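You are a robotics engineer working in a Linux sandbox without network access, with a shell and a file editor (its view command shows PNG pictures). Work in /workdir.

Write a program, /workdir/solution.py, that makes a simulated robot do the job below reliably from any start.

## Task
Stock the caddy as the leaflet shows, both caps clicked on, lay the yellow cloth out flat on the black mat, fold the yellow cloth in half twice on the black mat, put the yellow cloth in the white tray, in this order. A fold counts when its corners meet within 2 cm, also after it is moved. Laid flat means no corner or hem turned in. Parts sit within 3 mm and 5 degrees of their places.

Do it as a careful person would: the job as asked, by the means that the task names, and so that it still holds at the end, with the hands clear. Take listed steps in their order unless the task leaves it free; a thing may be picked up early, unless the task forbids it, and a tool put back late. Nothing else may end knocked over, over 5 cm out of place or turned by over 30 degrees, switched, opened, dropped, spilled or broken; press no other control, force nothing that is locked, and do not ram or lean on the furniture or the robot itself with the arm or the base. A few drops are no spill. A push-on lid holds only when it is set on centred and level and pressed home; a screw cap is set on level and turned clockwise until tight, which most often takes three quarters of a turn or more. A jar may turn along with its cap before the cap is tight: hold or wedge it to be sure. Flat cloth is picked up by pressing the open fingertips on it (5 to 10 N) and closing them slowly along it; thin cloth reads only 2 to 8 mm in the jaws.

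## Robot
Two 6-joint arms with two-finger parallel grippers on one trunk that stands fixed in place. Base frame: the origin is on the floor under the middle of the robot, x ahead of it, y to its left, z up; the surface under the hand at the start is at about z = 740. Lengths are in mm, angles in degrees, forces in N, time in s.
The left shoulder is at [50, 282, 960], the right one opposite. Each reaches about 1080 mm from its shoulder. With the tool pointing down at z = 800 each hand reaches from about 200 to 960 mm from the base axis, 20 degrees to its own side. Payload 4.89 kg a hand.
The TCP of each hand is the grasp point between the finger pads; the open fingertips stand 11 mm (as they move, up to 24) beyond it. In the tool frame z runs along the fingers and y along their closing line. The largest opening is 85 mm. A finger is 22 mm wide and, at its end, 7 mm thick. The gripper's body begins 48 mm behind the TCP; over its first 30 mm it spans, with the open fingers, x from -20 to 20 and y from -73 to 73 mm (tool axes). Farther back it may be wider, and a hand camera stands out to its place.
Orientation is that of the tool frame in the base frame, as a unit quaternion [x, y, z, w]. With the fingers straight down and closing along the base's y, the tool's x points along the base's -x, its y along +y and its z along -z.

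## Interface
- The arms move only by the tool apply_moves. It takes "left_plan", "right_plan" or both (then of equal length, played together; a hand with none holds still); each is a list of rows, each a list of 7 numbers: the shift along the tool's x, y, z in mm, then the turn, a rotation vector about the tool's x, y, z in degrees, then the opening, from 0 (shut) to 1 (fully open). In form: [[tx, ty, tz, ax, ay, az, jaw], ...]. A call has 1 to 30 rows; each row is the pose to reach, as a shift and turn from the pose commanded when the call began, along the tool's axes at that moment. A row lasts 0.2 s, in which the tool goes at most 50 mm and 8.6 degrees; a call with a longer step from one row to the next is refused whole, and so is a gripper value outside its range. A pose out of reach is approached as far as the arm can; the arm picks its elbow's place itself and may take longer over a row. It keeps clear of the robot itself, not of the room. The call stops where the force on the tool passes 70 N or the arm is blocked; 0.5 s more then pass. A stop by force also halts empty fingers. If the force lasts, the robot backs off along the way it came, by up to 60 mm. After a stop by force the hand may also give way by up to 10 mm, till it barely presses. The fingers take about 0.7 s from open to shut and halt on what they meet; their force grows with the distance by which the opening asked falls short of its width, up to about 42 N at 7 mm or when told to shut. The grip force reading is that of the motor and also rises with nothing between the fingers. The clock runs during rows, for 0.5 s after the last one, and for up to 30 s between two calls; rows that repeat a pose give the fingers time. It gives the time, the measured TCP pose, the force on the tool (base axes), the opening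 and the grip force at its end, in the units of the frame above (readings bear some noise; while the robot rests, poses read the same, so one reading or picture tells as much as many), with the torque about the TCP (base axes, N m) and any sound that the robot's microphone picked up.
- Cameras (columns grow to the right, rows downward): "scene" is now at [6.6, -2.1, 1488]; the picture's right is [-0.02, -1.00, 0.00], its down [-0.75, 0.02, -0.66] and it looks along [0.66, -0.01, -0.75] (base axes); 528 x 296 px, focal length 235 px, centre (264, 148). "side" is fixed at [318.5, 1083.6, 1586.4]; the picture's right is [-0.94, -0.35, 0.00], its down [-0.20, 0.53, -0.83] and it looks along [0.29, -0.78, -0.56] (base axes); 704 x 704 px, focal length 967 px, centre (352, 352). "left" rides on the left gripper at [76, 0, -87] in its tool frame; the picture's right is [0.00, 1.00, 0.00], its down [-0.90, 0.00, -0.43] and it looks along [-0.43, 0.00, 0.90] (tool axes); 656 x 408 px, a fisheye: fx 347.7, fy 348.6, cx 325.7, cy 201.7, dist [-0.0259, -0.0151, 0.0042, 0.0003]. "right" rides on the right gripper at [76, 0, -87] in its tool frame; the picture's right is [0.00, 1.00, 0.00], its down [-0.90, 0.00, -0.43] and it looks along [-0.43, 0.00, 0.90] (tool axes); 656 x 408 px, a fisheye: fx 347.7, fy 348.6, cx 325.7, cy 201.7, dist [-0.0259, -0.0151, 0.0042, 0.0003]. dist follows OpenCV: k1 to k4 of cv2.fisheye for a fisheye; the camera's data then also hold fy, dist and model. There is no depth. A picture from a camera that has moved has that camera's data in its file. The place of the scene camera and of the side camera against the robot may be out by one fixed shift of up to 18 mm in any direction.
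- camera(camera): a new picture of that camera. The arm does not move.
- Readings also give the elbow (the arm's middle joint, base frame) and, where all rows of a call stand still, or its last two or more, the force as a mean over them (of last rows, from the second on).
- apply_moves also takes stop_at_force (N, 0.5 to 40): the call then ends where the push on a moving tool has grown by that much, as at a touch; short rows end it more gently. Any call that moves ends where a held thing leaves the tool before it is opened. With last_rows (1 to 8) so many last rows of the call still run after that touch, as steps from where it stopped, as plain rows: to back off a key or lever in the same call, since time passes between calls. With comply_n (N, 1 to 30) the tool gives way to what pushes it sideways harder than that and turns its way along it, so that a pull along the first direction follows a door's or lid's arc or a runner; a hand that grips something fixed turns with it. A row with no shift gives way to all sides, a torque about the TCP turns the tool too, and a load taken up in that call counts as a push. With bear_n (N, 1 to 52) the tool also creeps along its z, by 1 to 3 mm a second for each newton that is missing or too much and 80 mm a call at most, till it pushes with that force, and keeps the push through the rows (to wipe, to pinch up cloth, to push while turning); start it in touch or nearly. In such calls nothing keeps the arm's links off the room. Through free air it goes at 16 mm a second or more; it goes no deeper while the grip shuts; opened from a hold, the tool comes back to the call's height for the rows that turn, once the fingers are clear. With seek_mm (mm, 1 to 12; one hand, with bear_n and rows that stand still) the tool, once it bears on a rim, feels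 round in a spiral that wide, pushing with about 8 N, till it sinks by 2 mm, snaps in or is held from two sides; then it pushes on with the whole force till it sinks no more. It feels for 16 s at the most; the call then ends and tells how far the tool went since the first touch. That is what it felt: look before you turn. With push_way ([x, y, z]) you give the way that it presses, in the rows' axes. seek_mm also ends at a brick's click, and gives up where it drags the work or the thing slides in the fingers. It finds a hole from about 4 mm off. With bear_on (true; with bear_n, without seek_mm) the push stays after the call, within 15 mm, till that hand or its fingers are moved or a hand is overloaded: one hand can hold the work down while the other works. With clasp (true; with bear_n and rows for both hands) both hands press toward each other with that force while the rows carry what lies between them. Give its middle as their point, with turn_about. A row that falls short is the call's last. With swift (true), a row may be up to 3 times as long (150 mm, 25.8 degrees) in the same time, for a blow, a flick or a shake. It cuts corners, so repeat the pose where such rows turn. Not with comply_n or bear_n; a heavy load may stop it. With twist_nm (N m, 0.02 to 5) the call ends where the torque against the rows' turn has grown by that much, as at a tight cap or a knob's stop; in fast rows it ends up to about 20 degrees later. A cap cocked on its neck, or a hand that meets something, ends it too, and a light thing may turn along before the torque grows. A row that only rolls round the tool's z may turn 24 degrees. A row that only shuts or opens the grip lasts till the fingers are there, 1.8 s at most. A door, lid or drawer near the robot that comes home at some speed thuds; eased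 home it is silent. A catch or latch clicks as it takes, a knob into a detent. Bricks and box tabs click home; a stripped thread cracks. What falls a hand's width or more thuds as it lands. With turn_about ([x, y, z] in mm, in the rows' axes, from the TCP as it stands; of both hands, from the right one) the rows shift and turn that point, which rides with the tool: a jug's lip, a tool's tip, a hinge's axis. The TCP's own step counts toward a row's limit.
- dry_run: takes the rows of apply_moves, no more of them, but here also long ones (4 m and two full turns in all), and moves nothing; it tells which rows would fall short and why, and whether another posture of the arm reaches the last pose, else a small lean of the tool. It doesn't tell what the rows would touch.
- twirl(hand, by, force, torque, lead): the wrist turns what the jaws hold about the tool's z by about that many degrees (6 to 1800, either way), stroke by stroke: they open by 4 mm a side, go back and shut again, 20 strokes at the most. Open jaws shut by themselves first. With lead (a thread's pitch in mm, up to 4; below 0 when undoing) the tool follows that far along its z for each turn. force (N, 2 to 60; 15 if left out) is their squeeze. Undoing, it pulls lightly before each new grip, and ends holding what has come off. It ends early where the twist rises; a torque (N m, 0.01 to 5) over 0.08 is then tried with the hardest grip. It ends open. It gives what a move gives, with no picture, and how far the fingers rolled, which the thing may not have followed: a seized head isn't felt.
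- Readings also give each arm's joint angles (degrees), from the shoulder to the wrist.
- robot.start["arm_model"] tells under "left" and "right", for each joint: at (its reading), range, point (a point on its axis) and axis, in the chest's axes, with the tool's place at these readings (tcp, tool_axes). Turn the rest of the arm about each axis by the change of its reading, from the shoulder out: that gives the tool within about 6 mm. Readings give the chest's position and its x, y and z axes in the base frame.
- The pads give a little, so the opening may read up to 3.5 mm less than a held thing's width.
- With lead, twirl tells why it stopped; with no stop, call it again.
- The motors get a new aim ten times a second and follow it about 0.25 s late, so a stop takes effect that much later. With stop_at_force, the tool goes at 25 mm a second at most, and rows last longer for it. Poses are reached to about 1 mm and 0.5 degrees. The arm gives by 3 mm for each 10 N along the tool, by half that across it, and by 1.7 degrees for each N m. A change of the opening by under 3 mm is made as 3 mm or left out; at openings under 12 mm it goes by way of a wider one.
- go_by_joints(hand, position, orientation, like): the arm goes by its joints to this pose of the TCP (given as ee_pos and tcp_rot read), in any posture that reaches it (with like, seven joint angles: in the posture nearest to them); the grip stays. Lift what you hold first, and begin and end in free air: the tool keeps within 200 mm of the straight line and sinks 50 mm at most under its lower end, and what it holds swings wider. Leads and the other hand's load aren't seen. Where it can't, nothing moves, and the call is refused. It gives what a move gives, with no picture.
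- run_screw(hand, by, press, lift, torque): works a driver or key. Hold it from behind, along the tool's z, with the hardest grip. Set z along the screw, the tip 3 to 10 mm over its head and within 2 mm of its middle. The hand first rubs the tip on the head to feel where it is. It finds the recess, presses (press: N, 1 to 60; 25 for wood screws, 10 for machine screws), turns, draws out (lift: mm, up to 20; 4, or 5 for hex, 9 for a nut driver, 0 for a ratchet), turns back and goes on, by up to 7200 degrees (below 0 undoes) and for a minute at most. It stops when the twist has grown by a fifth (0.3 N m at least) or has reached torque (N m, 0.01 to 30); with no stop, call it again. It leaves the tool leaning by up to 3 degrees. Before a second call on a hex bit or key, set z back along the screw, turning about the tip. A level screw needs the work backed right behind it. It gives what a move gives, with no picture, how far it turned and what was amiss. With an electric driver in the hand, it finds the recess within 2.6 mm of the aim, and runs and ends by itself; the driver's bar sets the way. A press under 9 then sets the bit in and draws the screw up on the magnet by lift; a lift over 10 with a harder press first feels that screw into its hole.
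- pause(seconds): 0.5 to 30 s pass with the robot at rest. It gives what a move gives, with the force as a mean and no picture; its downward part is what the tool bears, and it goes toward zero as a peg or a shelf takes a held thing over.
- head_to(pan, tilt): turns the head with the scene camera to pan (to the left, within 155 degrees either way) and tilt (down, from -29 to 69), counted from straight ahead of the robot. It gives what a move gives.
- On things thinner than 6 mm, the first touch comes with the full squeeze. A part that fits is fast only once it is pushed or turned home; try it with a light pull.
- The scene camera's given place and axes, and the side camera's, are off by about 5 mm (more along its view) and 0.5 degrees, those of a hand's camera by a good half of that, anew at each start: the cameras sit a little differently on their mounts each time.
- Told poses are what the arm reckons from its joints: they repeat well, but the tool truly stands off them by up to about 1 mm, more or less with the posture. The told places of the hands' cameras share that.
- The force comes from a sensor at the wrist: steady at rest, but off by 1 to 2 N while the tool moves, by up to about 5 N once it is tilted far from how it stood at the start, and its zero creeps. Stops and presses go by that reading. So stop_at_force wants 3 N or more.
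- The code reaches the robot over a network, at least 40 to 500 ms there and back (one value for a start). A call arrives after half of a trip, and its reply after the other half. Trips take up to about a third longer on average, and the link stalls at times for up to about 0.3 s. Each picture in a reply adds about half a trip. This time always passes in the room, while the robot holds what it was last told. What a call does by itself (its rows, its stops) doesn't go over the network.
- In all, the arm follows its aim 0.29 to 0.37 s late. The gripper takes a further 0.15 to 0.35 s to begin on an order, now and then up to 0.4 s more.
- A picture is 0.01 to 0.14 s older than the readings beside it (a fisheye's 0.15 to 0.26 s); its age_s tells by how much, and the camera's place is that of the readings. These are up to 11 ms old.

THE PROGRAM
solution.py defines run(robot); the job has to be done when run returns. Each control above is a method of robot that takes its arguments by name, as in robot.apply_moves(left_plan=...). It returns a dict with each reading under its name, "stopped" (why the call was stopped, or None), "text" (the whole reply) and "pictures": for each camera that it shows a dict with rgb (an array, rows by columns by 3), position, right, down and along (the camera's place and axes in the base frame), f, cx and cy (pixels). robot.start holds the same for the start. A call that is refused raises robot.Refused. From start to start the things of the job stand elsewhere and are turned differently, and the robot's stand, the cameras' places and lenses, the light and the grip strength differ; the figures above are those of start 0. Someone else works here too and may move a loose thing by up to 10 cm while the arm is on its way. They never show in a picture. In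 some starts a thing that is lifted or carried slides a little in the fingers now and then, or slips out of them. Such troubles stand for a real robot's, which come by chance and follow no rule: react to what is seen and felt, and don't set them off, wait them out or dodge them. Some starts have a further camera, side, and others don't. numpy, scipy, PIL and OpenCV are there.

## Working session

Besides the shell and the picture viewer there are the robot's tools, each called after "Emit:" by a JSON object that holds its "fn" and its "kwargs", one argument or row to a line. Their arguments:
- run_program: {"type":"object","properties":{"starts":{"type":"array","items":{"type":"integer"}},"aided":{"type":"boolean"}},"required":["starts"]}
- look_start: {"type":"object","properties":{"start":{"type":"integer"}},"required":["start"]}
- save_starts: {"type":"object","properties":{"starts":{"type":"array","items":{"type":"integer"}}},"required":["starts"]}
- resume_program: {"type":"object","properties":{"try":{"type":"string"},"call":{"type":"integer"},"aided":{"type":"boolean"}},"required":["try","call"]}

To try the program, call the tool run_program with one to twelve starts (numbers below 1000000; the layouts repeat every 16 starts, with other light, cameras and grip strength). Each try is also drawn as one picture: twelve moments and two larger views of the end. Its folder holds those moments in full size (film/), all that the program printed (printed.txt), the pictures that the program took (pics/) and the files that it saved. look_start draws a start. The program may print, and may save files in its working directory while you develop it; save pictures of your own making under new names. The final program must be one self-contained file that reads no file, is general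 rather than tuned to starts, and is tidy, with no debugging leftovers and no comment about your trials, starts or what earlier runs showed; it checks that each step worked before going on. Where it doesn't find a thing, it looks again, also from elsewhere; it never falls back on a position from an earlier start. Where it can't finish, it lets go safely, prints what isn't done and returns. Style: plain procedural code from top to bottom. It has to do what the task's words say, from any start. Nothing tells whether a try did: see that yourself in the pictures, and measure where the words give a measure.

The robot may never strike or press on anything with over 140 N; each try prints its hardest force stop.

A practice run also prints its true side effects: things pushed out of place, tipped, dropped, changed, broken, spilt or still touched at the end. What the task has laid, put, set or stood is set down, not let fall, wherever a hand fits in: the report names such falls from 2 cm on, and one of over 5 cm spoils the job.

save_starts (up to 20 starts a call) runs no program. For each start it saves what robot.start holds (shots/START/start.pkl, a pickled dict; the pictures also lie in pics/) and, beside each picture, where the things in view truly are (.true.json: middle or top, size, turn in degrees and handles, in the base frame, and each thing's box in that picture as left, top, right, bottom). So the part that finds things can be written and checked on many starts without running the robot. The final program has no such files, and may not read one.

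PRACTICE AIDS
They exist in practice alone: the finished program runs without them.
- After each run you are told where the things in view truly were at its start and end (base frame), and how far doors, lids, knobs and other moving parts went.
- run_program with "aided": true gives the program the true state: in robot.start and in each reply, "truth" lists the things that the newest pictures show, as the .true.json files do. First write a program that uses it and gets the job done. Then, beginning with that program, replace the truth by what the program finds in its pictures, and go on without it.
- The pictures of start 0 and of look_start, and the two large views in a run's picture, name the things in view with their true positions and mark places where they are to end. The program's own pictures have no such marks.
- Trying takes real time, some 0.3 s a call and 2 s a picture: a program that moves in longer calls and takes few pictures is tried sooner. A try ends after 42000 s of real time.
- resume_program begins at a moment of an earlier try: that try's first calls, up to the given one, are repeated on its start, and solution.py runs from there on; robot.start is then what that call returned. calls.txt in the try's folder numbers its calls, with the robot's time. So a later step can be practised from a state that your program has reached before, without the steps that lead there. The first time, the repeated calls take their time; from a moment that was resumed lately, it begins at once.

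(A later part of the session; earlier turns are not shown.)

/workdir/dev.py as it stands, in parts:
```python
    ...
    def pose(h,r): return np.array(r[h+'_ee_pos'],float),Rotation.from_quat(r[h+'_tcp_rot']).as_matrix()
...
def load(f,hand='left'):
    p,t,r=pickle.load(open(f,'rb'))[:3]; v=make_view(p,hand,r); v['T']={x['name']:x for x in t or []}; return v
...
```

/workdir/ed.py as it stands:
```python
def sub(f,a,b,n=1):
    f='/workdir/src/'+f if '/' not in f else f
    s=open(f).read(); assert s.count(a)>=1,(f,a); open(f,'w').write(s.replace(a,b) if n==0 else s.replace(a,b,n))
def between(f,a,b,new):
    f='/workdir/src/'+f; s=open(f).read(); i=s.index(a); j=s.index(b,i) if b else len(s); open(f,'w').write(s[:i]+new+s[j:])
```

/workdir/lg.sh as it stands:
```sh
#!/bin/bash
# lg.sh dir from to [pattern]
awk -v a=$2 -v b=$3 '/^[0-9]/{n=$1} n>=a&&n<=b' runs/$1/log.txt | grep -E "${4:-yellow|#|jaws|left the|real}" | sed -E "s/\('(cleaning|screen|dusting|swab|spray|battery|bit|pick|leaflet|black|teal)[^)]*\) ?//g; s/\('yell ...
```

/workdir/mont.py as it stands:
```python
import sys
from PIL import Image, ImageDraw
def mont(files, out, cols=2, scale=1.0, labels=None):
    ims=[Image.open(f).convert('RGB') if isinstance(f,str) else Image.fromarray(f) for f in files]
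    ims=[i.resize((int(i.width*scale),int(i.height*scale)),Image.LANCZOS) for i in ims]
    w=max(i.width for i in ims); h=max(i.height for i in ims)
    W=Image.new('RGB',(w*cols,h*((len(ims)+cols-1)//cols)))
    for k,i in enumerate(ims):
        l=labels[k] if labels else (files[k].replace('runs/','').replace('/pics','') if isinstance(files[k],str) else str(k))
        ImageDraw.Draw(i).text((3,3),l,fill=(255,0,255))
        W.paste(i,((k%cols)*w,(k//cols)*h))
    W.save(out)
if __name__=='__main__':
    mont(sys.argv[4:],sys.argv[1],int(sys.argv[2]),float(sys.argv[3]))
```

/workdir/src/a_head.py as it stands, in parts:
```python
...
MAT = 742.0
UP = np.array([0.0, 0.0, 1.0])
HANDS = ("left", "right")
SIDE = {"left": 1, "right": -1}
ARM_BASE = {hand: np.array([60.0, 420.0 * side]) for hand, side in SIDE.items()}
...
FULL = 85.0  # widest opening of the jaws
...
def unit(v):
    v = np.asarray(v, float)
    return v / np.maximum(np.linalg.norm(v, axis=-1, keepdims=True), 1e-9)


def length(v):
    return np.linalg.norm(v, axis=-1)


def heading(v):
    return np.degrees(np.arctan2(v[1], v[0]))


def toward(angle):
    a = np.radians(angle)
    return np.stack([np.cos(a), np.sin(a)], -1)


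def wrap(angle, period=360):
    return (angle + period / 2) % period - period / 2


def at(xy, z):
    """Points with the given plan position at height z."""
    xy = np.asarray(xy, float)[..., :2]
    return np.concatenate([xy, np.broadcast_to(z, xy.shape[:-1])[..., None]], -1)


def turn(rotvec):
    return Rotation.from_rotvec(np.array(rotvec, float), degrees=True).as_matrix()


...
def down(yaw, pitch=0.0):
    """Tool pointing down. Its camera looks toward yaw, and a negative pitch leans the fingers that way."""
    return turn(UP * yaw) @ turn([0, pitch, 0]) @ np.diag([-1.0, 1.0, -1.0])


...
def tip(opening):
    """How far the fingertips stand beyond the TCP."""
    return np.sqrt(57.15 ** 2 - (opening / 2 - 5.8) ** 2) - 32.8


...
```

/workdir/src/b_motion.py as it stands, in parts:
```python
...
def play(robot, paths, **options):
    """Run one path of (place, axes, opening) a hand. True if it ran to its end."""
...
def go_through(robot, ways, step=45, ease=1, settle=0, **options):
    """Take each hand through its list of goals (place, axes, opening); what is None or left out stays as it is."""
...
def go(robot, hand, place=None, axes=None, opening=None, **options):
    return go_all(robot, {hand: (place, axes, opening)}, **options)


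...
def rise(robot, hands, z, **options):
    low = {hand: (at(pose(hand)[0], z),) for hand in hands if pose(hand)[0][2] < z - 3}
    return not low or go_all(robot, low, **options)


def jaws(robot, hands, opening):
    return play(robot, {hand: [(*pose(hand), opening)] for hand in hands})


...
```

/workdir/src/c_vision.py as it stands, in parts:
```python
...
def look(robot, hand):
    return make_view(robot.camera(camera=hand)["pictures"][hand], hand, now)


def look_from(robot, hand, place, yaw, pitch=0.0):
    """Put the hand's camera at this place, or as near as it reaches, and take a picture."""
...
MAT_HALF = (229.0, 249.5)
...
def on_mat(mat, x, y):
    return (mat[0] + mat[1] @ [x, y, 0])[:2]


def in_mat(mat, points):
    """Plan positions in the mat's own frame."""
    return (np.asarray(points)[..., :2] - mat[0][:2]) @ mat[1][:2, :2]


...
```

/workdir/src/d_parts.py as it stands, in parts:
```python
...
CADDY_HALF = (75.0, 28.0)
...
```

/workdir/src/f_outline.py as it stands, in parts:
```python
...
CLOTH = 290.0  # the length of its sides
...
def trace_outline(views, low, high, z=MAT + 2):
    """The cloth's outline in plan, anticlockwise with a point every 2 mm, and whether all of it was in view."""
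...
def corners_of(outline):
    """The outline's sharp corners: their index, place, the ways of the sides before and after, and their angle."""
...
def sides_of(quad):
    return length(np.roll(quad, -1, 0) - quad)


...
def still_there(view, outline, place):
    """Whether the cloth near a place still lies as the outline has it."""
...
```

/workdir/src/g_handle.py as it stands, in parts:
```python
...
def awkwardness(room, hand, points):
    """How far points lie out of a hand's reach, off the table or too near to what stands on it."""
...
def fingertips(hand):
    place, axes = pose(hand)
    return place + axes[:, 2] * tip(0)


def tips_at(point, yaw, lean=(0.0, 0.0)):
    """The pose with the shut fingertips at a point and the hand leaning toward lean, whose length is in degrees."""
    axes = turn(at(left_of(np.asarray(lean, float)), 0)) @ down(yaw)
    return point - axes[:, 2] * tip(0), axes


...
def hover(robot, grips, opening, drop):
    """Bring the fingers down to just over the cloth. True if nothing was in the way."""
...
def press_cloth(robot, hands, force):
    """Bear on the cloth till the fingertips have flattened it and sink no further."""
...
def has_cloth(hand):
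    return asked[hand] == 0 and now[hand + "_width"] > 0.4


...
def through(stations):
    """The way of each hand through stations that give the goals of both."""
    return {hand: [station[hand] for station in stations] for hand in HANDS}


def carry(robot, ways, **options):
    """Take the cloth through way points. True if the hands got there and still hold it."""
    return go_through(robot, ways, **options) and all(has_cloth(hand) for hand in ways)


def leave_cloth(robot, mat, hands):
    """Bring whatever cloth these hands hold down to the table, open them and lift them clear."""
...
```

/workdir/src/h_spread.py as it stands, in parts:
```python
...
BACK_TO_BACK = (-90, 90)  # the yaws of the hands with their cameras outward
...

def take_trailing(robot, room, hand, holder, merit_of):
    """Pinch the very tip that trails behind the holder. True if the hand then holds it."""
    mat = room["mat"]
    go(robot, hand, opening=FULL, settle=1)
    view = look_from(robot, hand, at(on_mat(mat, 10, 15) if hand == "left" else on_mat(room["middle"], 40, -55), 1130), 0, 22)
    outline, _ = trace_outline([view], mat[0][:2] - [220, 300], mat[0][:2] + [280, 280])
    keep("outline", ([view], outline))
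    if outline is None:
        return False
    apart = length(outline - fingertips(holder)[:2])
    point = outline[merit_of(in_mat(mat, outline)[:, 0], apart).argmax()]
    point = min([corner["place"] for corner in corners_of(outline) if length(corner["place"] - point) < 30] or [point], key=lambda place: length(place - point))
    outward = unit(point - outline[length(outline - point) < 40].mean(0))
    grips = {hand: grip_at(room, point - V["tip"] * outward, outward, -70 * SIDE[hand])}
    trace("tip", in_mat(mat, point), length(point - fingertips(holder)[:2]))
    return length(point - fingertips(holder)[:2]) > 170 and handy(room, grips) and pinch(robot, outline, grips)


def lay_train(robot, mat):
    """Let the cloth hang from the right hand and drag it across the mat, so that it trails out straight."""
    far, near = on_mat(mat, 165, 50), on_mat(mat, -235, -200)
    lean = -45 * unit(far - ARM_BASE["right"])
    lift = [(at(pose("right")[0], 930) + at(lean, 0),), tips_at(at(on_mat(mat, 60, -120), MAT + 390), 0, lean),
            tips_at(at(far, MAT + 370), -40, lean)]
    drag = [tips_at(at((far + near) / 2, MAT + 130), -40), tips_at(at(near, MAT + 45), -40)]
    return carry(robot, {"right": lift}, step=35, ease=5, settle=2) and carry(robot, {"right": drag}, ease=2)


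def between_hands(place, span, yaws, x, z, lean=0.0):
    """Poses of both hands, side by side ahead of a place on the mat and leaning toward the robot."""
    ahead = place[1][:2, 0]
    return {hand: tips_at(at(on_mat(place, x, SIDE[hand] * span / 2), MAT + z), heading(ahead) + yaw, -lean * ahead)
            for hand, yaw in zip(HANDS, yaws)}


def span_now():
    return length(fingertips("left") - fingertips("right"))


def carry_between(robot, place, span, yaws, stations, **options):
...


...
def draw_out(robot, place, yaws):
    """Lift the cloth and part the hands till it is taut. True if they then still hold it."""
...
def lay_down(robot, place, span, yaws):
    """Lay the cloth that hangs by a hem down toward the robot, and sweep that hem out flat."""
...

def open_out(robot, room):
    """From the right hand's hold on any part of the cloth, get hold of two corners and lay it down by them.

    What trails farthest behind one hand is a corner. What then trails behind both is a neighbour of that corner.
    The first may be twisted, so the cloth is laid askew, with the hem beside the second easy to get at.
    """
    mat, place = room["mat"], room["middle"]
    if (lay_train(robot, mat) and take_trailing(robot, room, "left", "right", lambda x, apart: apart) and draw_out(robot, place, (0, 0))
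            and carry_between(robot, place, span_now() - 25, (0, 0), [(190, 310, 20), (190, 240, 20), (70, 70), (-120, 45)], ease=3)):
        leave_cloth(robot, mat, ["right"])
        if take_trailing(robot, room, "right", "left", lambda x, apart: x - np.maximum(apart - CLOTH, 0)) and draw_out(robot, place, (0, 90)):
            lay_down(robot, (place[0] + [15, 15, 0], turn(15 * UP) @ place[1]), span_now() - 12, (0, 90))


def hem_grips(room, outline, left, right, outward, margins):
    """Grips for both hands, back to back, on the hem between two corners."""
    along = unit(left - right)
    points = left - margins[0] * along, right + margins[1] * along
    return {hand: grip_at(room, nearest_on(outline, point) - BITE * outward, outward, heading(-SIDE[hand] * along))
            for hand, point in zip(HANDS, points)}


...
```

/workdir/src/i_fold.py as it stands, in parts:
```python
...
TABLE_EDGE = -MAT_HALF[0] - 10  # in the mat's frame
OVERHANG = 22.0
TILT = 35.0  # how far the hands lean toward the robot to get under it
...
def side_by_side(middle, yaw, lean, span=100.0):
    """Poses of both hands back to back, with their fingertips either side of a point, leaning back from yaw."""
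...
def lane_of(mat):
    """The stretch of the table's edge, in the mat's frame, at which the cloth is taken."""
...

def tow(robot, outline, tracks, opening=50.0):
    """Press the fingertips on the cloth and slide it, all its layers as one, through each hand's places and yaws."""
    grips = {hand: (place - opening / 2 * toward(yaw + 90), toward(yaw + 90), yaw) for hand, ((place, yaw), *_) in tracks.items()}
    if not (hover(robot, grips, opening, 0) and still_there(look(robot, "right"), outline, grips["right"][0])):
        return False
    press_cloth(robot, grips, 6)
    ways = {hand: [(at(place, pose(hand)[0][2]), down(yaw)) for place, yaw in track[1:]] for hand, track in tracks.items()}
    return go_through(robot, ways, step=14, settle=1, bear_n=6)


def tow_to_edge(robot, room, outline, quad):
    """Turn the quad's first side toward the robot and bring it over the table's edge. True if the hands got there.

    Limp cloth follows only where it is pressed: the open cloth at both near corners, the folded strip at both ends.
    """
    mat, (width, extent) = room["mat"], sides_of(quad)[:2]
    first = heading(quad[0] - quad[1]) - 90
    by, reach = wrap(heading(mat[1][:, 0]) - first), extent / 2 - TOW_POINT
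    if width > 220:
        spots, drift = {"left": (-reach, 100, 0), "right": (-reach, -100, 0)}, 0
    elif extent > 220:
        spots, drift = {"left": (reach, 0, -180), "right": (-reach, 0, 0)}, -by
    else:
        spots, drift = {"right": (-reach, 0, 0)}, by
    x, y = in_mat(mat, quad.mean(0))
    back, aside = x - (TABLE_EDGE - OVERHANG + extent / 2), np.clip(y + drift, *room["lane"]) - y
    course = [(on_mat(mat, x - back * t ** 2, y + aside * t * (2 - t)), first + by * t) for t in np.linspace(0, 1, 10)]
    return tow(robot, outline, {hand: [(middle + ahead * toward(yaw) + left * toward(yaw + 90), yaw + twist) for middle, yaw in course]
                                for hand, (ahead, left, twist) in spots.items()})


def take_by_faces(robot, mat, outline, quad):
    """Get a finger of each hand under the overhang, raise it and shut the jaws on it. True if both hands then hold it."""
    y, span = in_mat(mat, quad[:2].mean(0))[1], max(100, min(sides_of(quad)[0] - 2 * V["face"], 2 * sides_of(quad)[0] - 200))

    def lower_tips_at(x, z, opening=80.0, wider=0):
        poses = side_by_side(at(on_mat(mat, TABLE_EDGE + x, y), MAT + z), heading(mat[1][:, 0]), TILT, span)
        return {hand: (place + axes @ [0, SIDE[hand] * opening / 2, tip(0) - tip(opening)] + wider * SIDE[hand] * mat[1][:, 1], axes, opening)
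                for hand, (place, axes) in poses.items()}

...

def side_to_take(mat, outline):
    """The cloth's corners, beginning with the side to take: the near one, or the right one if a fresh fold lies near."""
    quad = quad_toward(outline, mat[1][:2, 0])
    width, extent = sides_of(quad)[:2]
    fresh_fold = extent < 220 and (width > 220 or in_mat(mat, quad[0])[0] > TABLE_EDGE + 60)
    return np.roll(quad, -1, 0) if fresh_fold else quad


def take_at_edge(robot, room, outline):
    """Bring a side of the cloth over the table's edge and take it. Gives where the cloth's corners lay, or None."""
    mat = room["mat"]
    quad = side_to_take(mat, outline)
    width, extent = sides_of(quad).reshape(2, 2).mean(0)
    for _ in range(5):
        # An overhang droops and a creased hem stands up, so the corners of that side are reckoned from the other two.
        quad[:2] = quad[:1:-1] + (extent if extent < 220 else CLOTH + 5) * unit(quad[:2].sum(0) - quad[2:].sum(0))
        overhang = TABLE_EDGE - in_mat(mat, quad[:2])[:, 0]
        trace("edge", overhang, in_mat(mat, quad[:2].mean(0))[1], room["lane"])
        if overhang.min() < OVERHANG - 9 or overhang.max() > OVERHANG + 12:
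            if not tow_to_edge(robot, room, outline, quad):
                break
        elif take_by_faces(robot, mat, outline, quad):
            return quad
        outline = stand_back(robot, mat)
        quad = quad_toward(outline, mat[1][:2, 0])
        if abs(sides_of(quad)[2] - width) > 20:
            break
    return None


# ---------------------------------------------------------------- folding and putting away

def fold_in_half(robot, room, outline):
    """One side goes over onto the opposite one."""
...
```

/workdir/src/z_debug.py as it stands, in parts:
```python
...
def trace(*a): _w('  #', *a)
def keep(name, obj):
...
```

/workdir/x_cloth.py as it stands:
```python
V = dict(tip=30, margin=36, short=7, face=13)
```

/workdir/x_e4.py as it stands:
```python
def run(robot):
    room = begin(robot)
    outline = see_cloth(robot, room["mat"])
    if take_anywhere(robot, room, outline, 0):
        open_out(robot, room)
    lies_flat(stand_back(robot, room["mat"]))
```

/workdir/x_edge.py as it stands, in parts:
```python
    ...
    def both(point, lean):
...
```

View /workdir/v/a.png

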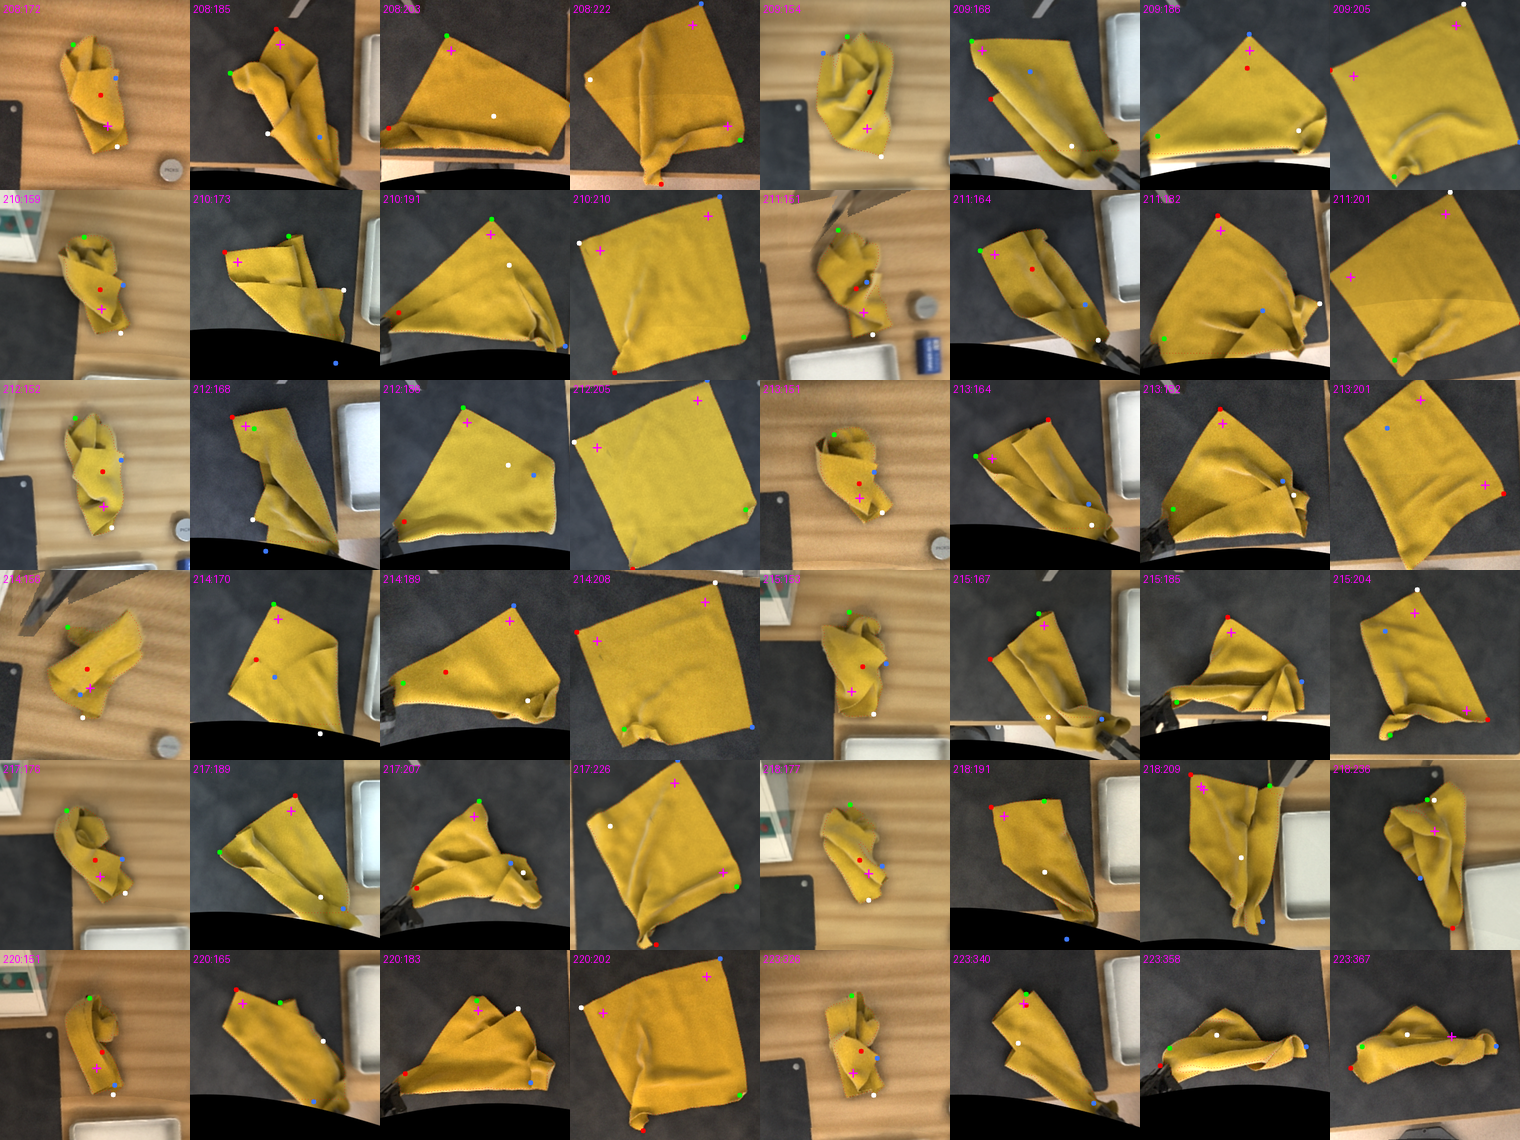

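```bash
cd /workdir && cat dev.py | head -30; cat > t20.py <<'E'
from dev import *
import json,glob
for s in range(16):
    T={}
    for f in glob.glob('shots/%d/pics/*.true.json'%s)+glob.glob('shots/%d/*.true.json'%s):
        j=json.load(open(f)); j=j if isinstance(j,list) else j.get('things',j)
        for t in j: T[t['name']]=t
    m=T['black mat']; mat=(np.array(m['top']),turn(UP*wrap(m['yaw'],90)))
    c=T['cleaning caddy']; cad=(np.array(c['centre']),turn(UP*c['yaw']))
    cs=np.array([in_mat(mat,on_mat(cad,a*CADDY_HALF[0],b*CADDY_HALF[1])) for a in(-1,1) for b in(-1,1)]); cs=cs[cs[:,1].argsort()][:2]
    t=T['white tray']; tp=np.array(t.get('top',t.get('centre')))
    print(s,'mat',mat[0][:2].round(),round(wrap(m['yaw'],90)),'lane',lane_of(mat),'caddy',cs.round().tolist(),'tray',in_mat(mat,tp).round(),round(wrap(t['yaw'],90)),'abs',tp[:2].round())
print(MAT_HALF)
E
python3 t20.py
```

```text
import glob,pickle,sys
src=''.join(open(f).read() for f in sorted(glob.glob('/workdir/src/[a-x]_*.py')))
exec(compile(src,'sol','exec'))
np.set_printoptions(precision=2,suppress=True,linewidth=200)
from mont import mont
if 'pose' not in globals():
    def pose(h,r): return np.array(r[h+'_ee_pos'],float),Rotation.from_quat(r[h+'_tcp_rot']).as_matrix()
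for h in HANDS: mount[h]=np.zeros(6)
def load(f,hand='left'):
    p,t,r=pickle.load(open(f,'rb'))[:3]; v=make_view(p,hand,r); v['T']={x['name']:x for x in t or []}; return v
def draw(v,P,s=2,box=None,col=(255,0,0)):
    im=cv2.resize((v['rgb']*(.6+.4*v['clear'][...,None])).astype(np.uint8),None,fx=s,fy=s,interpolation=cv2.INTER_CUBIC)
    U=project(v,P)*s+(s-1)/2
    for u in U: cv2.circle(im,tuple(np.round(u).astype(int)),1,col,-1)
    if box:
        c=np.clip(np.round((U.min(0)+U.max(0))/2).astype(int),box,np.array(im.shape[1::-1])-box); im=im[c[1]-box[1]:c[1]+box[1],c[0]-box[0]:c[0]+box[0]]
    return im
def trace(*a): print(*a)
def keep(*a): pass
def view(d,n):
    f=glob.glob('/workdir/runs/%s/%03d_*.pkl'%(d,n))[0]; hand=f[:-4].split('_')[-1]
    p,t,r,m,ne=pickle.load(open(f,'rb')); mount.update(m); neutral.update(ne); note(r)
    num=lambda g:int(g.split('/')[-1].split('_')[0])
    k=sorted(glob.glob('/workdir/runs/%s/[0-9]*_%s.pkl'%(d,hand)),key=num).index(f)
    ps=[g for g in sorted(glob.glob('/workdir/runs/%s/pics/*_%s.png'%(d,hand)),key=num) if num(g)>0]
    k+=len(ps)-len(glob.glob('/workdir/runs/%s/[0-9]*_%s.pkl'%(d,hand)))
    p['rgb']=cv2.imread(ps[k])[...,::-1].copy()
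    v=make_view(p,hand,r); v['T']={x['name']:x for x in t or []}; return v
0 mat [683. -21.] -1 lane (-70, 10) caddy [[165.0, 314.0], [18.0, 343.0]] tray [ -73. -364.] -1 abs [ 604. -384.]
1 mat [704. -37.] 2 lane (-70, 10) caddy [[71.0, 258.0], [127.0, 263.0]] tray [ -68. -365.] 2 abs [ 649. -404.]
2 mat [618.  -2.] -4 lane (-70, 10) caddy [[13.0, 188.0], [69.0, 188.0]] tray [ -70. -365.] -4 abs [ 523. -361.]
3 mat [683.  35.] 7 lane (-70, 10) caddy [[-70.0, 230.0], [79.0, 248.0]] tray [ -70. -365.] 7 abs [ 658. -336.]
4 mat [584.  41.] 4 lane (-70, 10) caddy [[35.0, 253.0], [-15.0, 279.0]] tray [ -70. -366.] 4 abs [ 540. -329.]
5 mat [654. 117.] 3 lane (-70, 0) caddy [[24.0, 254.0], [-32.0, 258.0]] tray [ -66. -366.] 3 abs [ 607. -252.]
6 mat [558.  -3.] -7 lane (-70, 10) caddy [[-33.0, 198.0], [23.0, 206.0]] tray [ -69. -365.] -7 abs [ 445. -357.]
7 mat [697. -37.] 0 lane (-70, 10) caddy [[-8.0, 360.0], [142.0, 370.0]] tray [ -71. -365.] 0 abs [ 626. -402.]
8 mat [595. 105.] 6 lane (-70, 5) caddy [[21.0, 228.0], [171.0, 228.0]] tray [ -71. -365.] 6 abs [ 563. -265.]
9 mat [556. -87.] 2 lane (50, 130) caddy [[97.0, 292.0], [136.0, 332.0]] tray [ -71. -365.] 2 abs [ 498. -454.]
10 mat [652.  14.] 2 lane (-70, 10) caddy [[-77.0, 347.0], [68.0, 384.0]] tray [ -68. -366.] 2 abs [ 597. -354.]
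11 mat [692.  84.] 0 lane (-70, 10) caddy [[-27.0, 194.0], [8.0, 238.0]] tray [ -68. -365.] 0 abs [ 624. -281.]
12 mat [621.  53.] 3 lane (-70, 10) caddy [[116.0, 303.0], [91.0, 352.0]] tray [ -72. -365.] 3 abs [ 568. -315.]
13 mat [602. -15.] 0 lane (-55, 25) caddy [[-30.0, 307.0], [-50.0, 359.0]] tray [ -72. -365.] 0 abs [ 530. -380.]
14 mat [674. -55.] -7 lane (-70, 10) caddy [[53.0, 204.0], [108.0, 213.0]] tray [ -68. -366.] -7 abs [ 562. -410.]
15 mat [599.  79.] 6 lane (-70, 10) caddy [[-35.0, 292.0], [21.0, 295.0]] tray [ -71. -365.] 6 abs [ 567. -291.]
(229.0, 249.5)
```

```bash
cd /workdir && cp -r src src_old6 && cat ed.py && grep -n "CADDY_\|^HANDLE\|HIGH" src/d_parts.py src/e_caddy.py | head -12; ./lg.sh 077_start210 352 366 'tow|press' 
```

```text
def sub(f,a,b,n=1):
    f='/workdir/src/'+f if '/' not in f else f
    s=open(f).read(); assert s.count(a)>=1,(f,a); open(f,'w').write(s.replace(a,b) if n==0 else s.replace(a,b,n))
def between(f,a,b,new):
    f='/workdir/src/'+f; s=open(f).read(); i=s.index(a); j=s.index(b,i) if b else len(s); open(f,'w').write(s[:i]+new+s[j:])
src/d_parts.py:4:CADDY_HALF = (75.0, 28.0)
src/d_parts.py:5:CADDY_TOP = 772.5
src/d_parts.py:42:    *caddy, met = fit_edges(views, lambda eye: joined(rims + frame_edges(*CADDY_HALF, 3, 24)), *caddy, slack, **options)
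src/d_parts.py:47:    out = outside_box(xy, *CADDY_HALF)
src/e_caddy.py:38:            middle, yaw, score = match_plan(views, "teal", CADDY_TOP, *PARTS_AREA, caddy_pattern, 90, yaws, 2.5)
src/e_caddy.py:40:                caddy, met = fit_caddy(views, (at(middle, CADDY_TOP), turn(UP * yaw)), stocked, [5, 5, 0.02, 0.5, 0.3, 3])
src/e_caddy.py:59:    things = [(*(place + axes @ [x, y, 0])[:2], 12, CADDY_TOP + 3) for x in range(-65, 66, 13) for y in (-18, 18)]
src/e_caddy.py:278:    spots = spots[outside_box((spots - caddy[0][:2]) @ caddy[1][:2, :2], *CADDY_HALF) > 3]
356 CAM right tow_to_edge/tow
357 tow/press_cloth 9 t757 7s r [576,-16,766] F[-1,0,5] w50.8 g1  
358 tow/press_cloth 4 t759 6s r [576,-16,766] F[-1,-1,6] w50.8 g1  
359 tow/go_through 16 t763 18s r [398,-56,766] F[2,1,5] w50.8 g1  
```

```bash
cd /workdir && python3 - <<'E'
import os
s=open('src/i_fold.py').read()
i=s.index('\n\n# ---------------------------------------------------------------- folding and putting away')
open('src/h_edge.py','w').write(s[:i]); open('src/j_fold.py','w').write(s[i:]); os.remove('src/i_fold.py'); os.rename('src/h_spread.py','src/i_spread.py')
from ed import *
sub('g_handle.py','''    """The way of each hand through stations that give the goals of both."""
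    return {hand: [station[hand] for station in stations] for hand in HANDS}''','''    """The way of each hand through stations that give the goals of all."""
    return {hand: [station[hand] for station in stations] for hand in stations[0]}''')
between('h_edge.py','def tow(robot','def tow_to_edge','''def tow(robot, outline, tracks, opening=50.0, holder=None):
    """Press the fingertips on the cloth and slide it, all its layers as one, through each hand's places and yaws."""
    grips = {hand: (place - opening / 2 * toward(yaw + 90), toward(yaw + 90), yaw) for hand, ((place, yaw), *_) in tracks.items()}
    *_, hand = tracks
    if not (hover(robot, grips, opening, 0) and still_there(look(robot, hand), outline, grips[hand][0])):
        return False
    press_cloth(robot, grips, 6)
    ways = {hand: [(at(place, pose(hand)[0][2] - V["sink"] * bool(holder)), down(yaw)) for place, yaw in track] for hand, track in tracks.items()}
    if not holder:
        return go_through(robot, ways, step=14, settle=1, bear_n=6)
    ways[holder] = [(pose(holder)[0] + at(place - tracks[hand][0][0], 0),) for place, _ in tracks[hand]]
    return go_through(robot, ways, step=14, settle=1)


''')
between('h_edge.py','def take_by_faces','def side_to_take','''def take_by_faces(robot, mat, poses, thick=False, outline=None):
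    """Get a finger of each hand under the overhang, raise it and shut the jaws on it. True if all hands then hold it.

    The poses have the shut fingertips at the table's edge.
    """
    def lower_tips_at(x, z, opening=80.0, wider=0):
        return {hand: (place + mat[1] @ [x, wider * SIDE[hand], z] + axes @ [0, np.sign(axes[2, 1]) * opening / 2, tip(0) - tip(opening)], axes, opening)
                for hand, (place, axes) in poses.items()}

    def creep(*spots):
        return go_through(robot, through([lower_tips_at(*spot) for spot in spots]), step=5, stop_at_force=6)

    rise(robot, poses, 900)
    if not go_through(robot, through([lower_tips_at(60, 110, wider=40), lower_tips_at(-32, 25)])):
        return False
    if outline is not None and not still_there(look(robot, "right"), outline, poses["right"][0]):
        return False
    if not creep((-28, -20)):
        return False
    creep((-26, -34), (-5, -34))
    keep("shot", [look(robot, hand) for hand in poses])
    # The upper fingertips keep close over the cloth, so that its corners can't flop over as they are raised.
    top, clear = (8, 20) if thick else (4, 7)
    spots = [(np.interp(z, [-34, -24, -10, 0, 11], [-5, -8, -7, -5, 1]), z, np.clip((clear - z) / np.sin(np.radians(TILT)), 12, 80))
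             for z in np.linspace(-34, top, 17)]
    if not play(robot, through([lower_tips_at(*spot) for spot in spots]), stop_at_force=8):
        jaws(robot, poses, 50)
        creep((-32, 25))
        return False
    play(robot, through([lower_tips_at(*spots[-1][:2], opening) for opening in [*np.arange(spots[-1][2] - 7, 12, -7), 0, 0, 0, 0, 0]]))
    keep("shot", [look(robot, hand) for hand in poses])
    return all(has_cloth(hand) for hand in poses)


def take_side(robot, mat, outline, quad):
    """Take the overhanging first side of the quad with both hands, next to its corners."""
    width = sides_of(quad)[0]
    middle = at(on_mat(mat, TABLE_EDGE, in_mat(mat, quad[:2].mean(0))[1]), MAT)
    poses = side_by_side(middle, heading(mat[1][:, 0]), TILT, width - 2 * V["face"] if width > 220 else 100)
    return take_by_faces(robot, mat, poses, width < 220, outline)


''')
sub('h_edge.py','elif take_by_faces(robot, mat, outline, quad):','elif take_side(robot, mat, outline, quad):')
between('i_spread.py','def take_trailing','def between_hands','''def take_trailing(robot, room, hand, holder, merit_of):
    """Tow the tip that trails behind the holder over the table's edge and take it there. True if the hand then holds it."""
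    mat = room["mat"]
    go(robot, hand, opening=FULL, settle=1)
    view = look_from(robot, hand, at(on_mat(mat, -120, room["lane"][0] + 30), 1130), 0, 15)
    outline, _ = trace_outline([view], mat[0][:2] - [300, 330], mat[0][:2] + [200, 250])
    keep("outline", ([view], outline))
    if outline is None:
        return False
    held = fingertips(holder)[:2]
    point = outline[merit_of(in_mat(mat, outline)[:, 0], length(outline - held)).argmax()]
    point = min([corner["place"] for corner in corners_of(outline) if length(corner["place"] - point) < 30] or [point], key=lambda place: length(place - point))
    inward, ahead = unit(outline[length(outline - point) < 40].mean(0) - point), mat[1][:2, 0]
    first, by = heading(inward), wrap(heading(ahead) - heading(inward))
    edge = on_mat(mat, TABLE_EDGE, np.clip(in_mat(mat, point)[1], *room["lane"]))
    track = [(place, first + by * t) for t, place in zip(np.linspace(0, 1, 4), np.linspace(point + 40 * inward, edge + (40 - OVERHANG) * ahead, 4))]
    trace("tip", in_mat(mat, point), length(point - held), by, wrap(first - heading(held - point)))
    if length(point - held) < 190 or awkwardness(room, hand, point + 40 * inward) > 8 or not tow(robot, outline, {hand: track}, 20, holder):
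        return False
    keep("shot", [look(robot, hand)])
    # The hem that strays more from the line to the holder will run to the other hand: the camera goes on the other side.
    yaw = 90 if hand == "right" else 90 * np.sign(wrap(first - heading(held - point)))
    return take_by_faces(robot, mat, {hand: tips_at(at(edge, MAT), heading(ahead) + yaw, -TILT * ahead)})


def lay_train(robot, room):
    """Let the cloth hang from the right hand and drag it across the mat, so that it trails out toward the robot."""
    mat, y = room["mat"], room["lane"][0]
    near, far = on_mat(mat, -235, y + 70), on_mat(mat, 175, y - 50)
    lean = -45 * unit(far - ARM_BASE["right"])
    lift = [(at(pose("right")[0], 930) + at(lean, 0),), tips_at(at(on_mat(mat, 60, -120), MAT + 390), 0, lean),
            tips_at(at(near, MAT + 370), 30)]
    drag = [tips_at(at((far + near) / 2, MAT + 130), 60), tips_at(at(far, MAT + 45), 90, lean / 4)]
    return carry(robot, {"right": lift}, step=35, ease=5, settle=2) and carry(robot, {"right": drag}, ease=2)


''')
between('i_spread.py','def open_out','def hem_grips','''def open_out(robot, room):
    """From the right hand's hold on any part of the cloth, get hold of two corners and lay it down by them.

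    What trails farthest behind one hand is a corner. What then trails behind both is a neighbour of that corner.
    """
    mat, place = room["mat"], room["middle"]
    if not (lay_train(robot, room) and take_trailing(robot, room, "left", "right", lambda x, apart: apart) and draw_out(robot, place, BACK_TO_BACK)):
        return
    x = in_mat(place, mat[0])[0]
    if carry_between(robot, place, span_now() - 25, BACK_TO_BACK, [(x - 225, 310), (x - 225, 240), (x - 105, 80), (x + 85, 60)], ease=3):
        leave_cloth(robot, mat, ["right"])
        if take_trailing(robot, room, "right", "left", lambda x, apart: -x - np.maximum(apart - CLOTH, 0)) and draw_out(robot, place, BACK_TO_BACK):
            lay_down(robot, place, span_now() - V["less"], BACK_TO_BACK)


''')
E
sed -i '1s/.*/V = dict(margin=36, short=7, face=13, sink=1.5, less=6)/' x_lib.py; echo 'V = dict(margin=36, short=7, face=13, sink=1.5, less=6)' > x_cloth.py; python3 mk.py 077 x_e4.py; for s in 209 212 214 208; do grep -n -B4 'DO open' runs/077_start$s/log.txt | head -3 | cut -c1-60; done
```

```text
1779 lines
243-153 see_cloth/go_through 9 t309 1s r [859.3, -364.1, 110
244-154 CAM right fold_and_put_away/see_cloth
245-  # outline 3 True 0.33 [ 109.78 -425.01] [ 354.55 -268.
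239-151 see_cloth/go_through 9 t290 1s r [747.6, -285.8, 110
240-152 CAM right fold_and_put_away/see_cloth
241-  # outline 3 True 0.22 [  99.92 -434.89] [ 340.74 -322.
247-155 see_cloth/go_through 6 t346 1s r [615.7, -70.9, 1083
248-156 CAM right fold_and_put_away/see_cloth
249-  # outline 2 True 0.26 [ 136.42 -482.63] [ 358.09 -300.
265-171 see_cloth/go_through 9 t382 2s r [815.8, -352.5, 110
266-172 CAM right fold_and_put_away/see_cloth
267-  # outline 3 True 0.23 [ 128.31 -461.  ] [ 362.56 -324.
```

Emit:
{"fn": "resume_program", "kwargs": {
  "try": "077_start209",
  "call": 154,
  "aided": true
}}

```text
start 209: the program ran to its end; ended at 466 s after 72 calls; force stops 0; side effects: none; picture: runs/078_start209/film.png
truly, at the start (base frame, mm): cleaning caddy middle [785.0, 301.0, 756.0], turned 97.0 degrees; screen spray middle [609.0, 378.0, 792.0], turned -163.0 degrees; dusting brush middle [498.0, 273.0, 787.0], turned -13.0 degrees; swab tube middle [697.0, 299.0, 773.0], turned -139.0 degrees; spray cap middle [516.0, 366.0, 754.0], turned -176.0 degrees; swab tube top middle [608.0, 277.0, 750.0], turned -98.0 degrees; yellow cloth middle [972.0, -387.0, 757.0], its own corners [[955.0, -403.0, 741.0], [1066.0, -358.0, 741.0], [1033.0, -310.0, 741.0], [826.0, -426.0, 741.0]], 32% lying open; black mat top [704.0, -37.0, 742.0], turned -88.0 degrees; white tray top [649.0, -404.0, 744.0], turned -88.0 degrees; white tray middle [649.0, -404.0, 752.0], turned -88.0 degrees; bit packet middle [726.0, -581.0, 748.0], turned -2.0 degrees; battery packet middle [606.0, -586.0, 748.0], turned 5.0 degrees; pick tin middle [821.0, -578.0, 748.0], turned -88.0 degrees
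truly, at the end (base frame, mm): cleaning caddy middle [785.0, 301.0, 756.0], turned 97.0 degrees; screen spray middle [792.0, 255.0, 797.0], turned -163.0 degrees; dusting brush middle [785.0, 303.0, 793.0], turned -17.0 degrees; swab tube middle [780.0, 347.0, 779.0], turned -138.0 degrees; spray cap middle [792.0, 255.0, 840.0], turned -176.0 degrees; swab tube top middle [780.0, 347.0, 813.0], turned -97.0 degrees; yellow cloth middle [591.0, -128.0, 750.0], its own corners [[486.0, -210.0, 743.0], [512.0, 11.0, 764.0], [505.0, -233.0, 749.0], [675.0, -189.0, 777.0]], 44% lying open; black mat top [704.0, -37.0, 742.0], turned -88.0 degrees; white tray top [649.0, -404.0, 744.0], turned -88.0 degrees; leaflet middle [1055.0, 53.0, 873.0], turned -90.0 degrees
truly, parts that move: teal kit box right front ear turns from 90 (shut) to 0 (open) degrees: -0 at the start, -0 to -0 on the way, -0 at the end; teal kit box inner wall turns from 90 (shut) to 0 (open) degrees: -0 at the start, -0 to -0 on the way, -0 at the end; teal kit box wall top turns from 90 (shut) to 0 (open) degrees: -0 at the start, -0 to -0 on the way, -0 at the end; teal kit box left front ear turns from 90 (shut) to 0 (open) degrees: -0 at the start, -0 to -0 on the way, -0 at the end
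```

```bash
cd /workdir && ./lg.sh 078_start209 15 70 'yellow|# [ts]|tow/|faces [5-9]|draw|left the' | cut -c1-130; python3 ch.py 4 0.8 078_start209; cp v/a.png v/b.png; grep CAM runs/078_start209/log.txt | cut -c1-50 | tail -14
```

```text
15 CAM right take_anywhere/pinch [[956,-403,741],[1066,-358,741],[1031,-297,741],[858,-416,741]],0,795.0)
21 CAM left open_out/take_trailing [[699,-287,743],[593,-17,743],[705,-115,743],[859,-149,773]],0.67,804.0)
  # tip [-108.05   22.74] 317.23 24.19 2.34
  # still there 1.00 106
25 tow/press_cloth 9 t360 6s l [631,-33,767] F[-1,1,5] w20.4 g0  
26 tow/press_cloth 4 t362 4s l [631,-33,767] F[-1,1,6] w20.4 g1  
27 tow/go_through 12 t365 7s l [483,-35,766] F[4,1,9] w20.4 g0 r [729,-152,811] F[-1,0,0] w2.3 g8  
28 CAM left open_out/take_trailing [[574,-281,743],[443,-34,747],[641,-104,743],[707,-154,773]],0.69,804.0)
33 CAM left take_trailing/take_by_faces [[572,-282,743],[448,-24,732],[641,-104,743],[709,-154,771]],0,804.0)
35 take_trailing/take_by_faces 5 t382 5s l [447,-36,765] F[0,1,0] w1.7 g45  
36 CAM left take_trailing/take_by_faces [[572,-282,743],[453,-24,757],[641,-104,743],[709,-154,770]],0.69,804.0)
  # span 331.66
46 CAM right open_out/take_trailing [[638,-113,743],[785,59,817],[643,-134,743],[773,-201,769]],0,817.0)
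  # tip [-65.98 -73.75] 234.51 10.30 -59.84
  # still there 0.99 111
50 tow/press_cloth 9 t416 5s r [679,-118,768] F[-2,0,5] w19.9 g0  
51 tow/press_cloth 4 t418 3s r [680,-118,768] F[-2,0,5] w19.9 g0  
52 tow/go_through 16 t422 10s l [589,75,827] F[0,0,0] w1.7 g45 r [486,-116,768] F[3,1,7] w19.9 g0  
53 CAM right open_out/take_trailing [[448,-119,736],[590,63,818],[459,-137,741],[600,-185,768]],0.42,818.0)
58 CAM right take_trailing/take_by_faces [[449,-115,730],[591,63,818],[459,-137,739],[600,-185,768]],0.42,818.0)
60 take_trailing/take_by_faces 5 t439 3s r [451,-116,767] F[-1,0,4] w2.1 g45  
61 CAM right take_trailing/take_by_faces [[452,-113,767],[591,63,818],[460,-134,757],[594,-186,757]],0.42,818.0)
  # span 242.00
70 CAM right stand_back/see_cloth [[486,-210,743],[512,11,764],[505,-233,749],[675,-189,777]],0.44,777.0)
10 CAM right pinch/<genexpr> ('yellow cloth', [[95
15 CAM right take_anywhere/pinch ('yellow cloth', 
21 CAM left open_out/take_trailing ('yellow cloth'
24 CAM left take_trailing/tow
28 CAM left open_out/take_trailing ('yellow cloth'
33 CAM left take_trailing/take_by_faces ('yellow c
36 CAM left take_trailing/take_by_faces ('yellow c
46 CAM right open_out/take_trailing ('yellow cloth
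49 CAM right take_trailing/tow
53 CAM right open_out/take_trailing ('yellow cloth
58 CAM right take_trailing/take_by_faces ('yellow 
61 CAM right take_trailing/take_by_faces ('yellow 
70 CAM right stand_back/see_cloth ('yellow cloth',
72 CAM right stand_back/see_cloth
```

View /workdir/v/b.png

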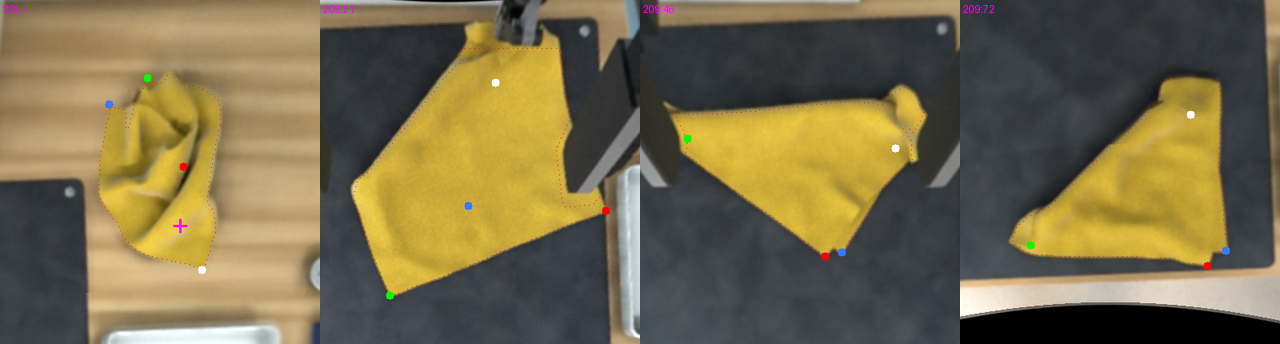

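Emit:
{"fn": "resume_program", "kwargs": {
  "try": "077_start212",
  "call": 152,
  "aided": true
}}

```text
start 212: the program ran to its end; ended at 412 s after 57 calls; force stops 0; side effects: none; picture: runs/079_start212/film.png
truly, at the start (base frame, mm): cleaning caddy middle [605.0, 376.0, 756.0], turned -113.0 degrees; screen spray middle [434.0, 412.0, 792.0], turned 98.0 degrees; dusting brush middle [440.0, 339.0, 787.0], turned 55.0 degrees; swab tube middle [496.0, 359.0, 773.0], turned -36.0 degrees; spray cap middle [350.0, 437.0, 754.0], turned -151.0 degrees; swab tube top middle [504.0, 408.0, 750.0], turned -60.0 degrees; yellow cloth middle [838.0, -318.0, 760.0], its own corners [[835.0, -335.0, 741.0], [942.0, -280.0, 742.0], [858.0, -372.0, 768.0], [723.0, -353.0, 741.0]], 22% lying open; black mat top [584.0, 41.0, 742.0], turned -86.0 degrees; white tray top [540.0, -329.0, 744.0], turned -86.0 degrees; white tray middle [540.0, -329.0, 752.0], turned -86.0 degrees; leaflet middle [937.0, 81.0, 873.0], turned -85.0 degrees; battery packet middle [503.0, -512.0, 748.0], turned 7.0 degrees; bit packet middle [622.0, -503.0, 748.0], turned 0.0 degrees
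truly, at the end (base frame, mm): cleaning caddy middle [605.0, 376.0, 756.0], turned -113.0 degrees; screen spray middle [624.0, 419.0, 797.0], turned 97.0 degrees; dusting brush middle [604.0, 373.0, 793.0], turned 70.0 degrees; swab tube middle [587.0, 332.0, 779.0], turned -37.0 degrees; spray cap middle [624.0, 419.0, 840.0], turned -152.0 degrees; swab tube top middle [587.0, 332.0, 813.0], turned -66.0 degrees; yellow cloth middle [645.0, -2.0, 751.0], its own corners [[651.0, 163.0, 744.0], [600.0, 104.0, 744.0], [613.0, -180.0, 743.0], [586.0, -100.0, 745.0]], 41% lying open; black mat top [584.0, 41.0, 742.0], turned -86.0 degrees; white tray top [540.0, -329.0, 744.0], turned -86.0 degrees; leaflet middle [937.0, 81.0, 873.0], turned -85.0 degrees
truly, parts that move: teal kit box inner wall turns from 90 (shut) to 0 (open) degrees: -0 at the start, -0 to -0 on the way, -0 at the end; teal kit box right front ear turns from 90 (shut) to 0 (open) degrees: -0 at the start, -0 to -0 on the way, -0 at the end; teal kit box wall top turns from 90 (shut) to 0 (open) degrees: -0 at the start, -0 to -0 on the way, -0 at the end; teal kit box left front ear turns from 90 (shut) to 0 (open) degrees: -0 at the start, -0 to -0 on the way, -0 at the end
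```

Emit:
{"fn": "resume_program", "kwargs": {
  "try": "077_start214",
  "call": 156,
  "aided": true
}}

```text
start 214: the program ran to its end; ended at 511 s after 70 calls; force stops 0; side effects: none; picture: runs/080_start214/film.png
truly, at the start (base frame, mm): cleaning caddy middle [575.0, 273.0, 758.0], turned 92.0 degrees; screen spray middle [444.0, 349.0, 792.0], turned -5.0 degrees; dusting brush middle [384.0, 336.0, 787.0], turned -24.0 degrees; swab tube middle [483.0, 403.0, 773.0], turned 154.0 degrees; spray cap middle [559.0, 406.0, 754.0], turned 136.0 degrees; swab tube top middle [789.0, 355.0, 750.0], turned 104.0 degrees; yellow cloth middle [755.0, -411.0, 769.0], its own corners [[744.0, -405.0, 741.0], [828.0, -366.0, 744.0], [693.0, -391.0, 748.0], [647.0, -396.0, 742.0]], 20% lying open; black mat top [558.0, -3.0, 742.0], turned -97.0 degrees; white tray top [445.0, -357.0, 744.0], turned -97.0 degrees; white tray middle [445.0, -357.0, 752.0], turned -97.0 degrees; pick tin middle [587.0, -555.0, 748.0], turned -97.0 degrees; bit packet middle [493.0, -544.0, 748.0], turned -11.0 degrees; battery packet middle [374.0, -529.0, 748.0], turned -4.0 degrees
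truly, at the end (base frame, mm): cleaning caddy middle [575.0, 273.0, 758.0], turned 92.0 degrees; screen spray middle [577.0, 226.0, 800.0], turned 46.0 degrees; dusting brush middle [575.0, 275.0, 794.0], turned -24.0 degrees; swab tube middle [573.0, 319.0, 780.0], turned 154.0 degrees; spray cap middle [578.0, 227.0, 842.0], turned 136.0 degrees; swab tube top middle [573.0, 320.0, 813.0], turned 105.0 degrees; yellow cloth middle [584.0, -59.0, 744.0], its own corners [[420.0, -181.0, 743.0], [462.0, 104.0, 745.0], [744.0, 71.0, 745.0], [708.0, -222.0, 744.0]], 96% lying open; black mat top [558.0, -3.0, 742.0], turned -97.0 degrees; white tray top [445.0, -357.0, 744.0], turned -97.0 degrees; leaflet middle [912.0, -9.0, 873.0], turned -99.0 degrees
truly, parts that move: teal kit box inner wall turns from 90 (shut) to 0 (open) degrees: -0 at the start, -0 to -0 on the way, -0 at the end; teal kit box wall top turns from 90 (shut) to 0 (open) degrees: -0 at the start, -0 to -0 on the way, -0 at the end; teal kit box front wall turns from 90 (shut) to 0 (open) degrees: -0 at the start, -0 to -0 on the way, -0 at the end; teal kit box left front ear turns from 90 (shut) to 0 (open) degrees: -0 at the start, -0 to -0 on the way, -0 at the end
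```

Emit:
{"fn": "resume_program", "kwargs": {
  "try": "077_start210",
  "call": 159,
  "aided": true
}}

```text
start 210: the program ran to its end; ended at 507 s after 72 calls; force stops 0; side effects: none; picture: runs/081_start210/film.png
truly, at the start (base frame, mm): cleaning caddy middle [677.0, 258.0, 758.0], turned 86.0 degrees; screen spray middle [513.0, 321.0, 792.0], turned 173.0 degrees; dusting brush middle [488.0, 430.0, 787.0], turned -172.0 degrees; swab tube middle [534.0, 393.0, 773.0], turned 75.0 degrees; spray cap middle [438.0, 427.0, 754.0], turned 144.0 degrees; swab tube top middle [859.0, 337.0, 750.0], turned -33.0 degrees; yellow cloth middle [823.0, -295.0, 760.0], its own corners [[805.0, -305.0, 741.0], [910.0, -273.0, 742.0], [814.0, -351.0, 761.0], [718.0, -346.0, 741.0]], 20% lying open; black mat top [618.0, -2.0, 742.0], turned -94.0 degrees; white tray top [523.0, -361.0, 744.0], turned -94.0 degrees; white tray middle [523.0, -361.0, 752.0], turned -94.0 degrees; bit packet middle [581.0, -545.0, 748.0], turned -8.0 degrees; battery packet middle [461.0, -537.0, 748.0], turned -1.0 degrees; pick tin middle [676.0, -552.0, 748.0], turned -94.0 degrees
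truly, at the end (base frame, mm): cleaning caddy middle [677.0, 258.0, 758.0], turned 86.0 degrees; screen spray middle [674.0, 212.0, 800.0], turned 173.0 degrees; dusting brush middle [678.0, 261.0, 794.0], turned 117.0 degrees; swab tube middle [680.0, 305.0, 780.0], turned 75.0 degrees; spray cap middle [674.0, 213.0, 843.0], turned 144.0 degrees; swab tube top middle [680.0, 306.0, 813.0], turned -32.0 degrees; yellow cloth middle [628.0, -62.0, 744.0], its own corners [[501.0, 105.0, 754.0], [464.0, -180.0, 746.0], [757.0, -227.0, 743.0], [789.0, 50.0, 743.0]], 97% lying open; black mat top [618.0, -2.0, 742.0], turned -94.0 degrees; white tray top [523.0, -361.0, 744.0], turned -94.0 degrees; leaflet middle [969.0, 24.0, 873.0], turned -94.0 degrees
truly, parts that move: teal kit box inner wall turns from 90 (shut) to 0 (open) degrees: -0 at the start, -0 to -0 on the way, -0 at the end; teal kit box right front ear turns from 90 (shut) to 0 (open) degrees: -0 at the start, -0 to -0 on the way, -0 at the end; teal kit box wall top turns from 90 (shut) to 0 (open) degrees: -0 at the start, -0 to -0 on the way, -0 at the end; teal kit box left front ear turns from 90 (shut) to 0 (open) degrees: -0 at the start, -0 to -0 on the way, -0 at the end
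```

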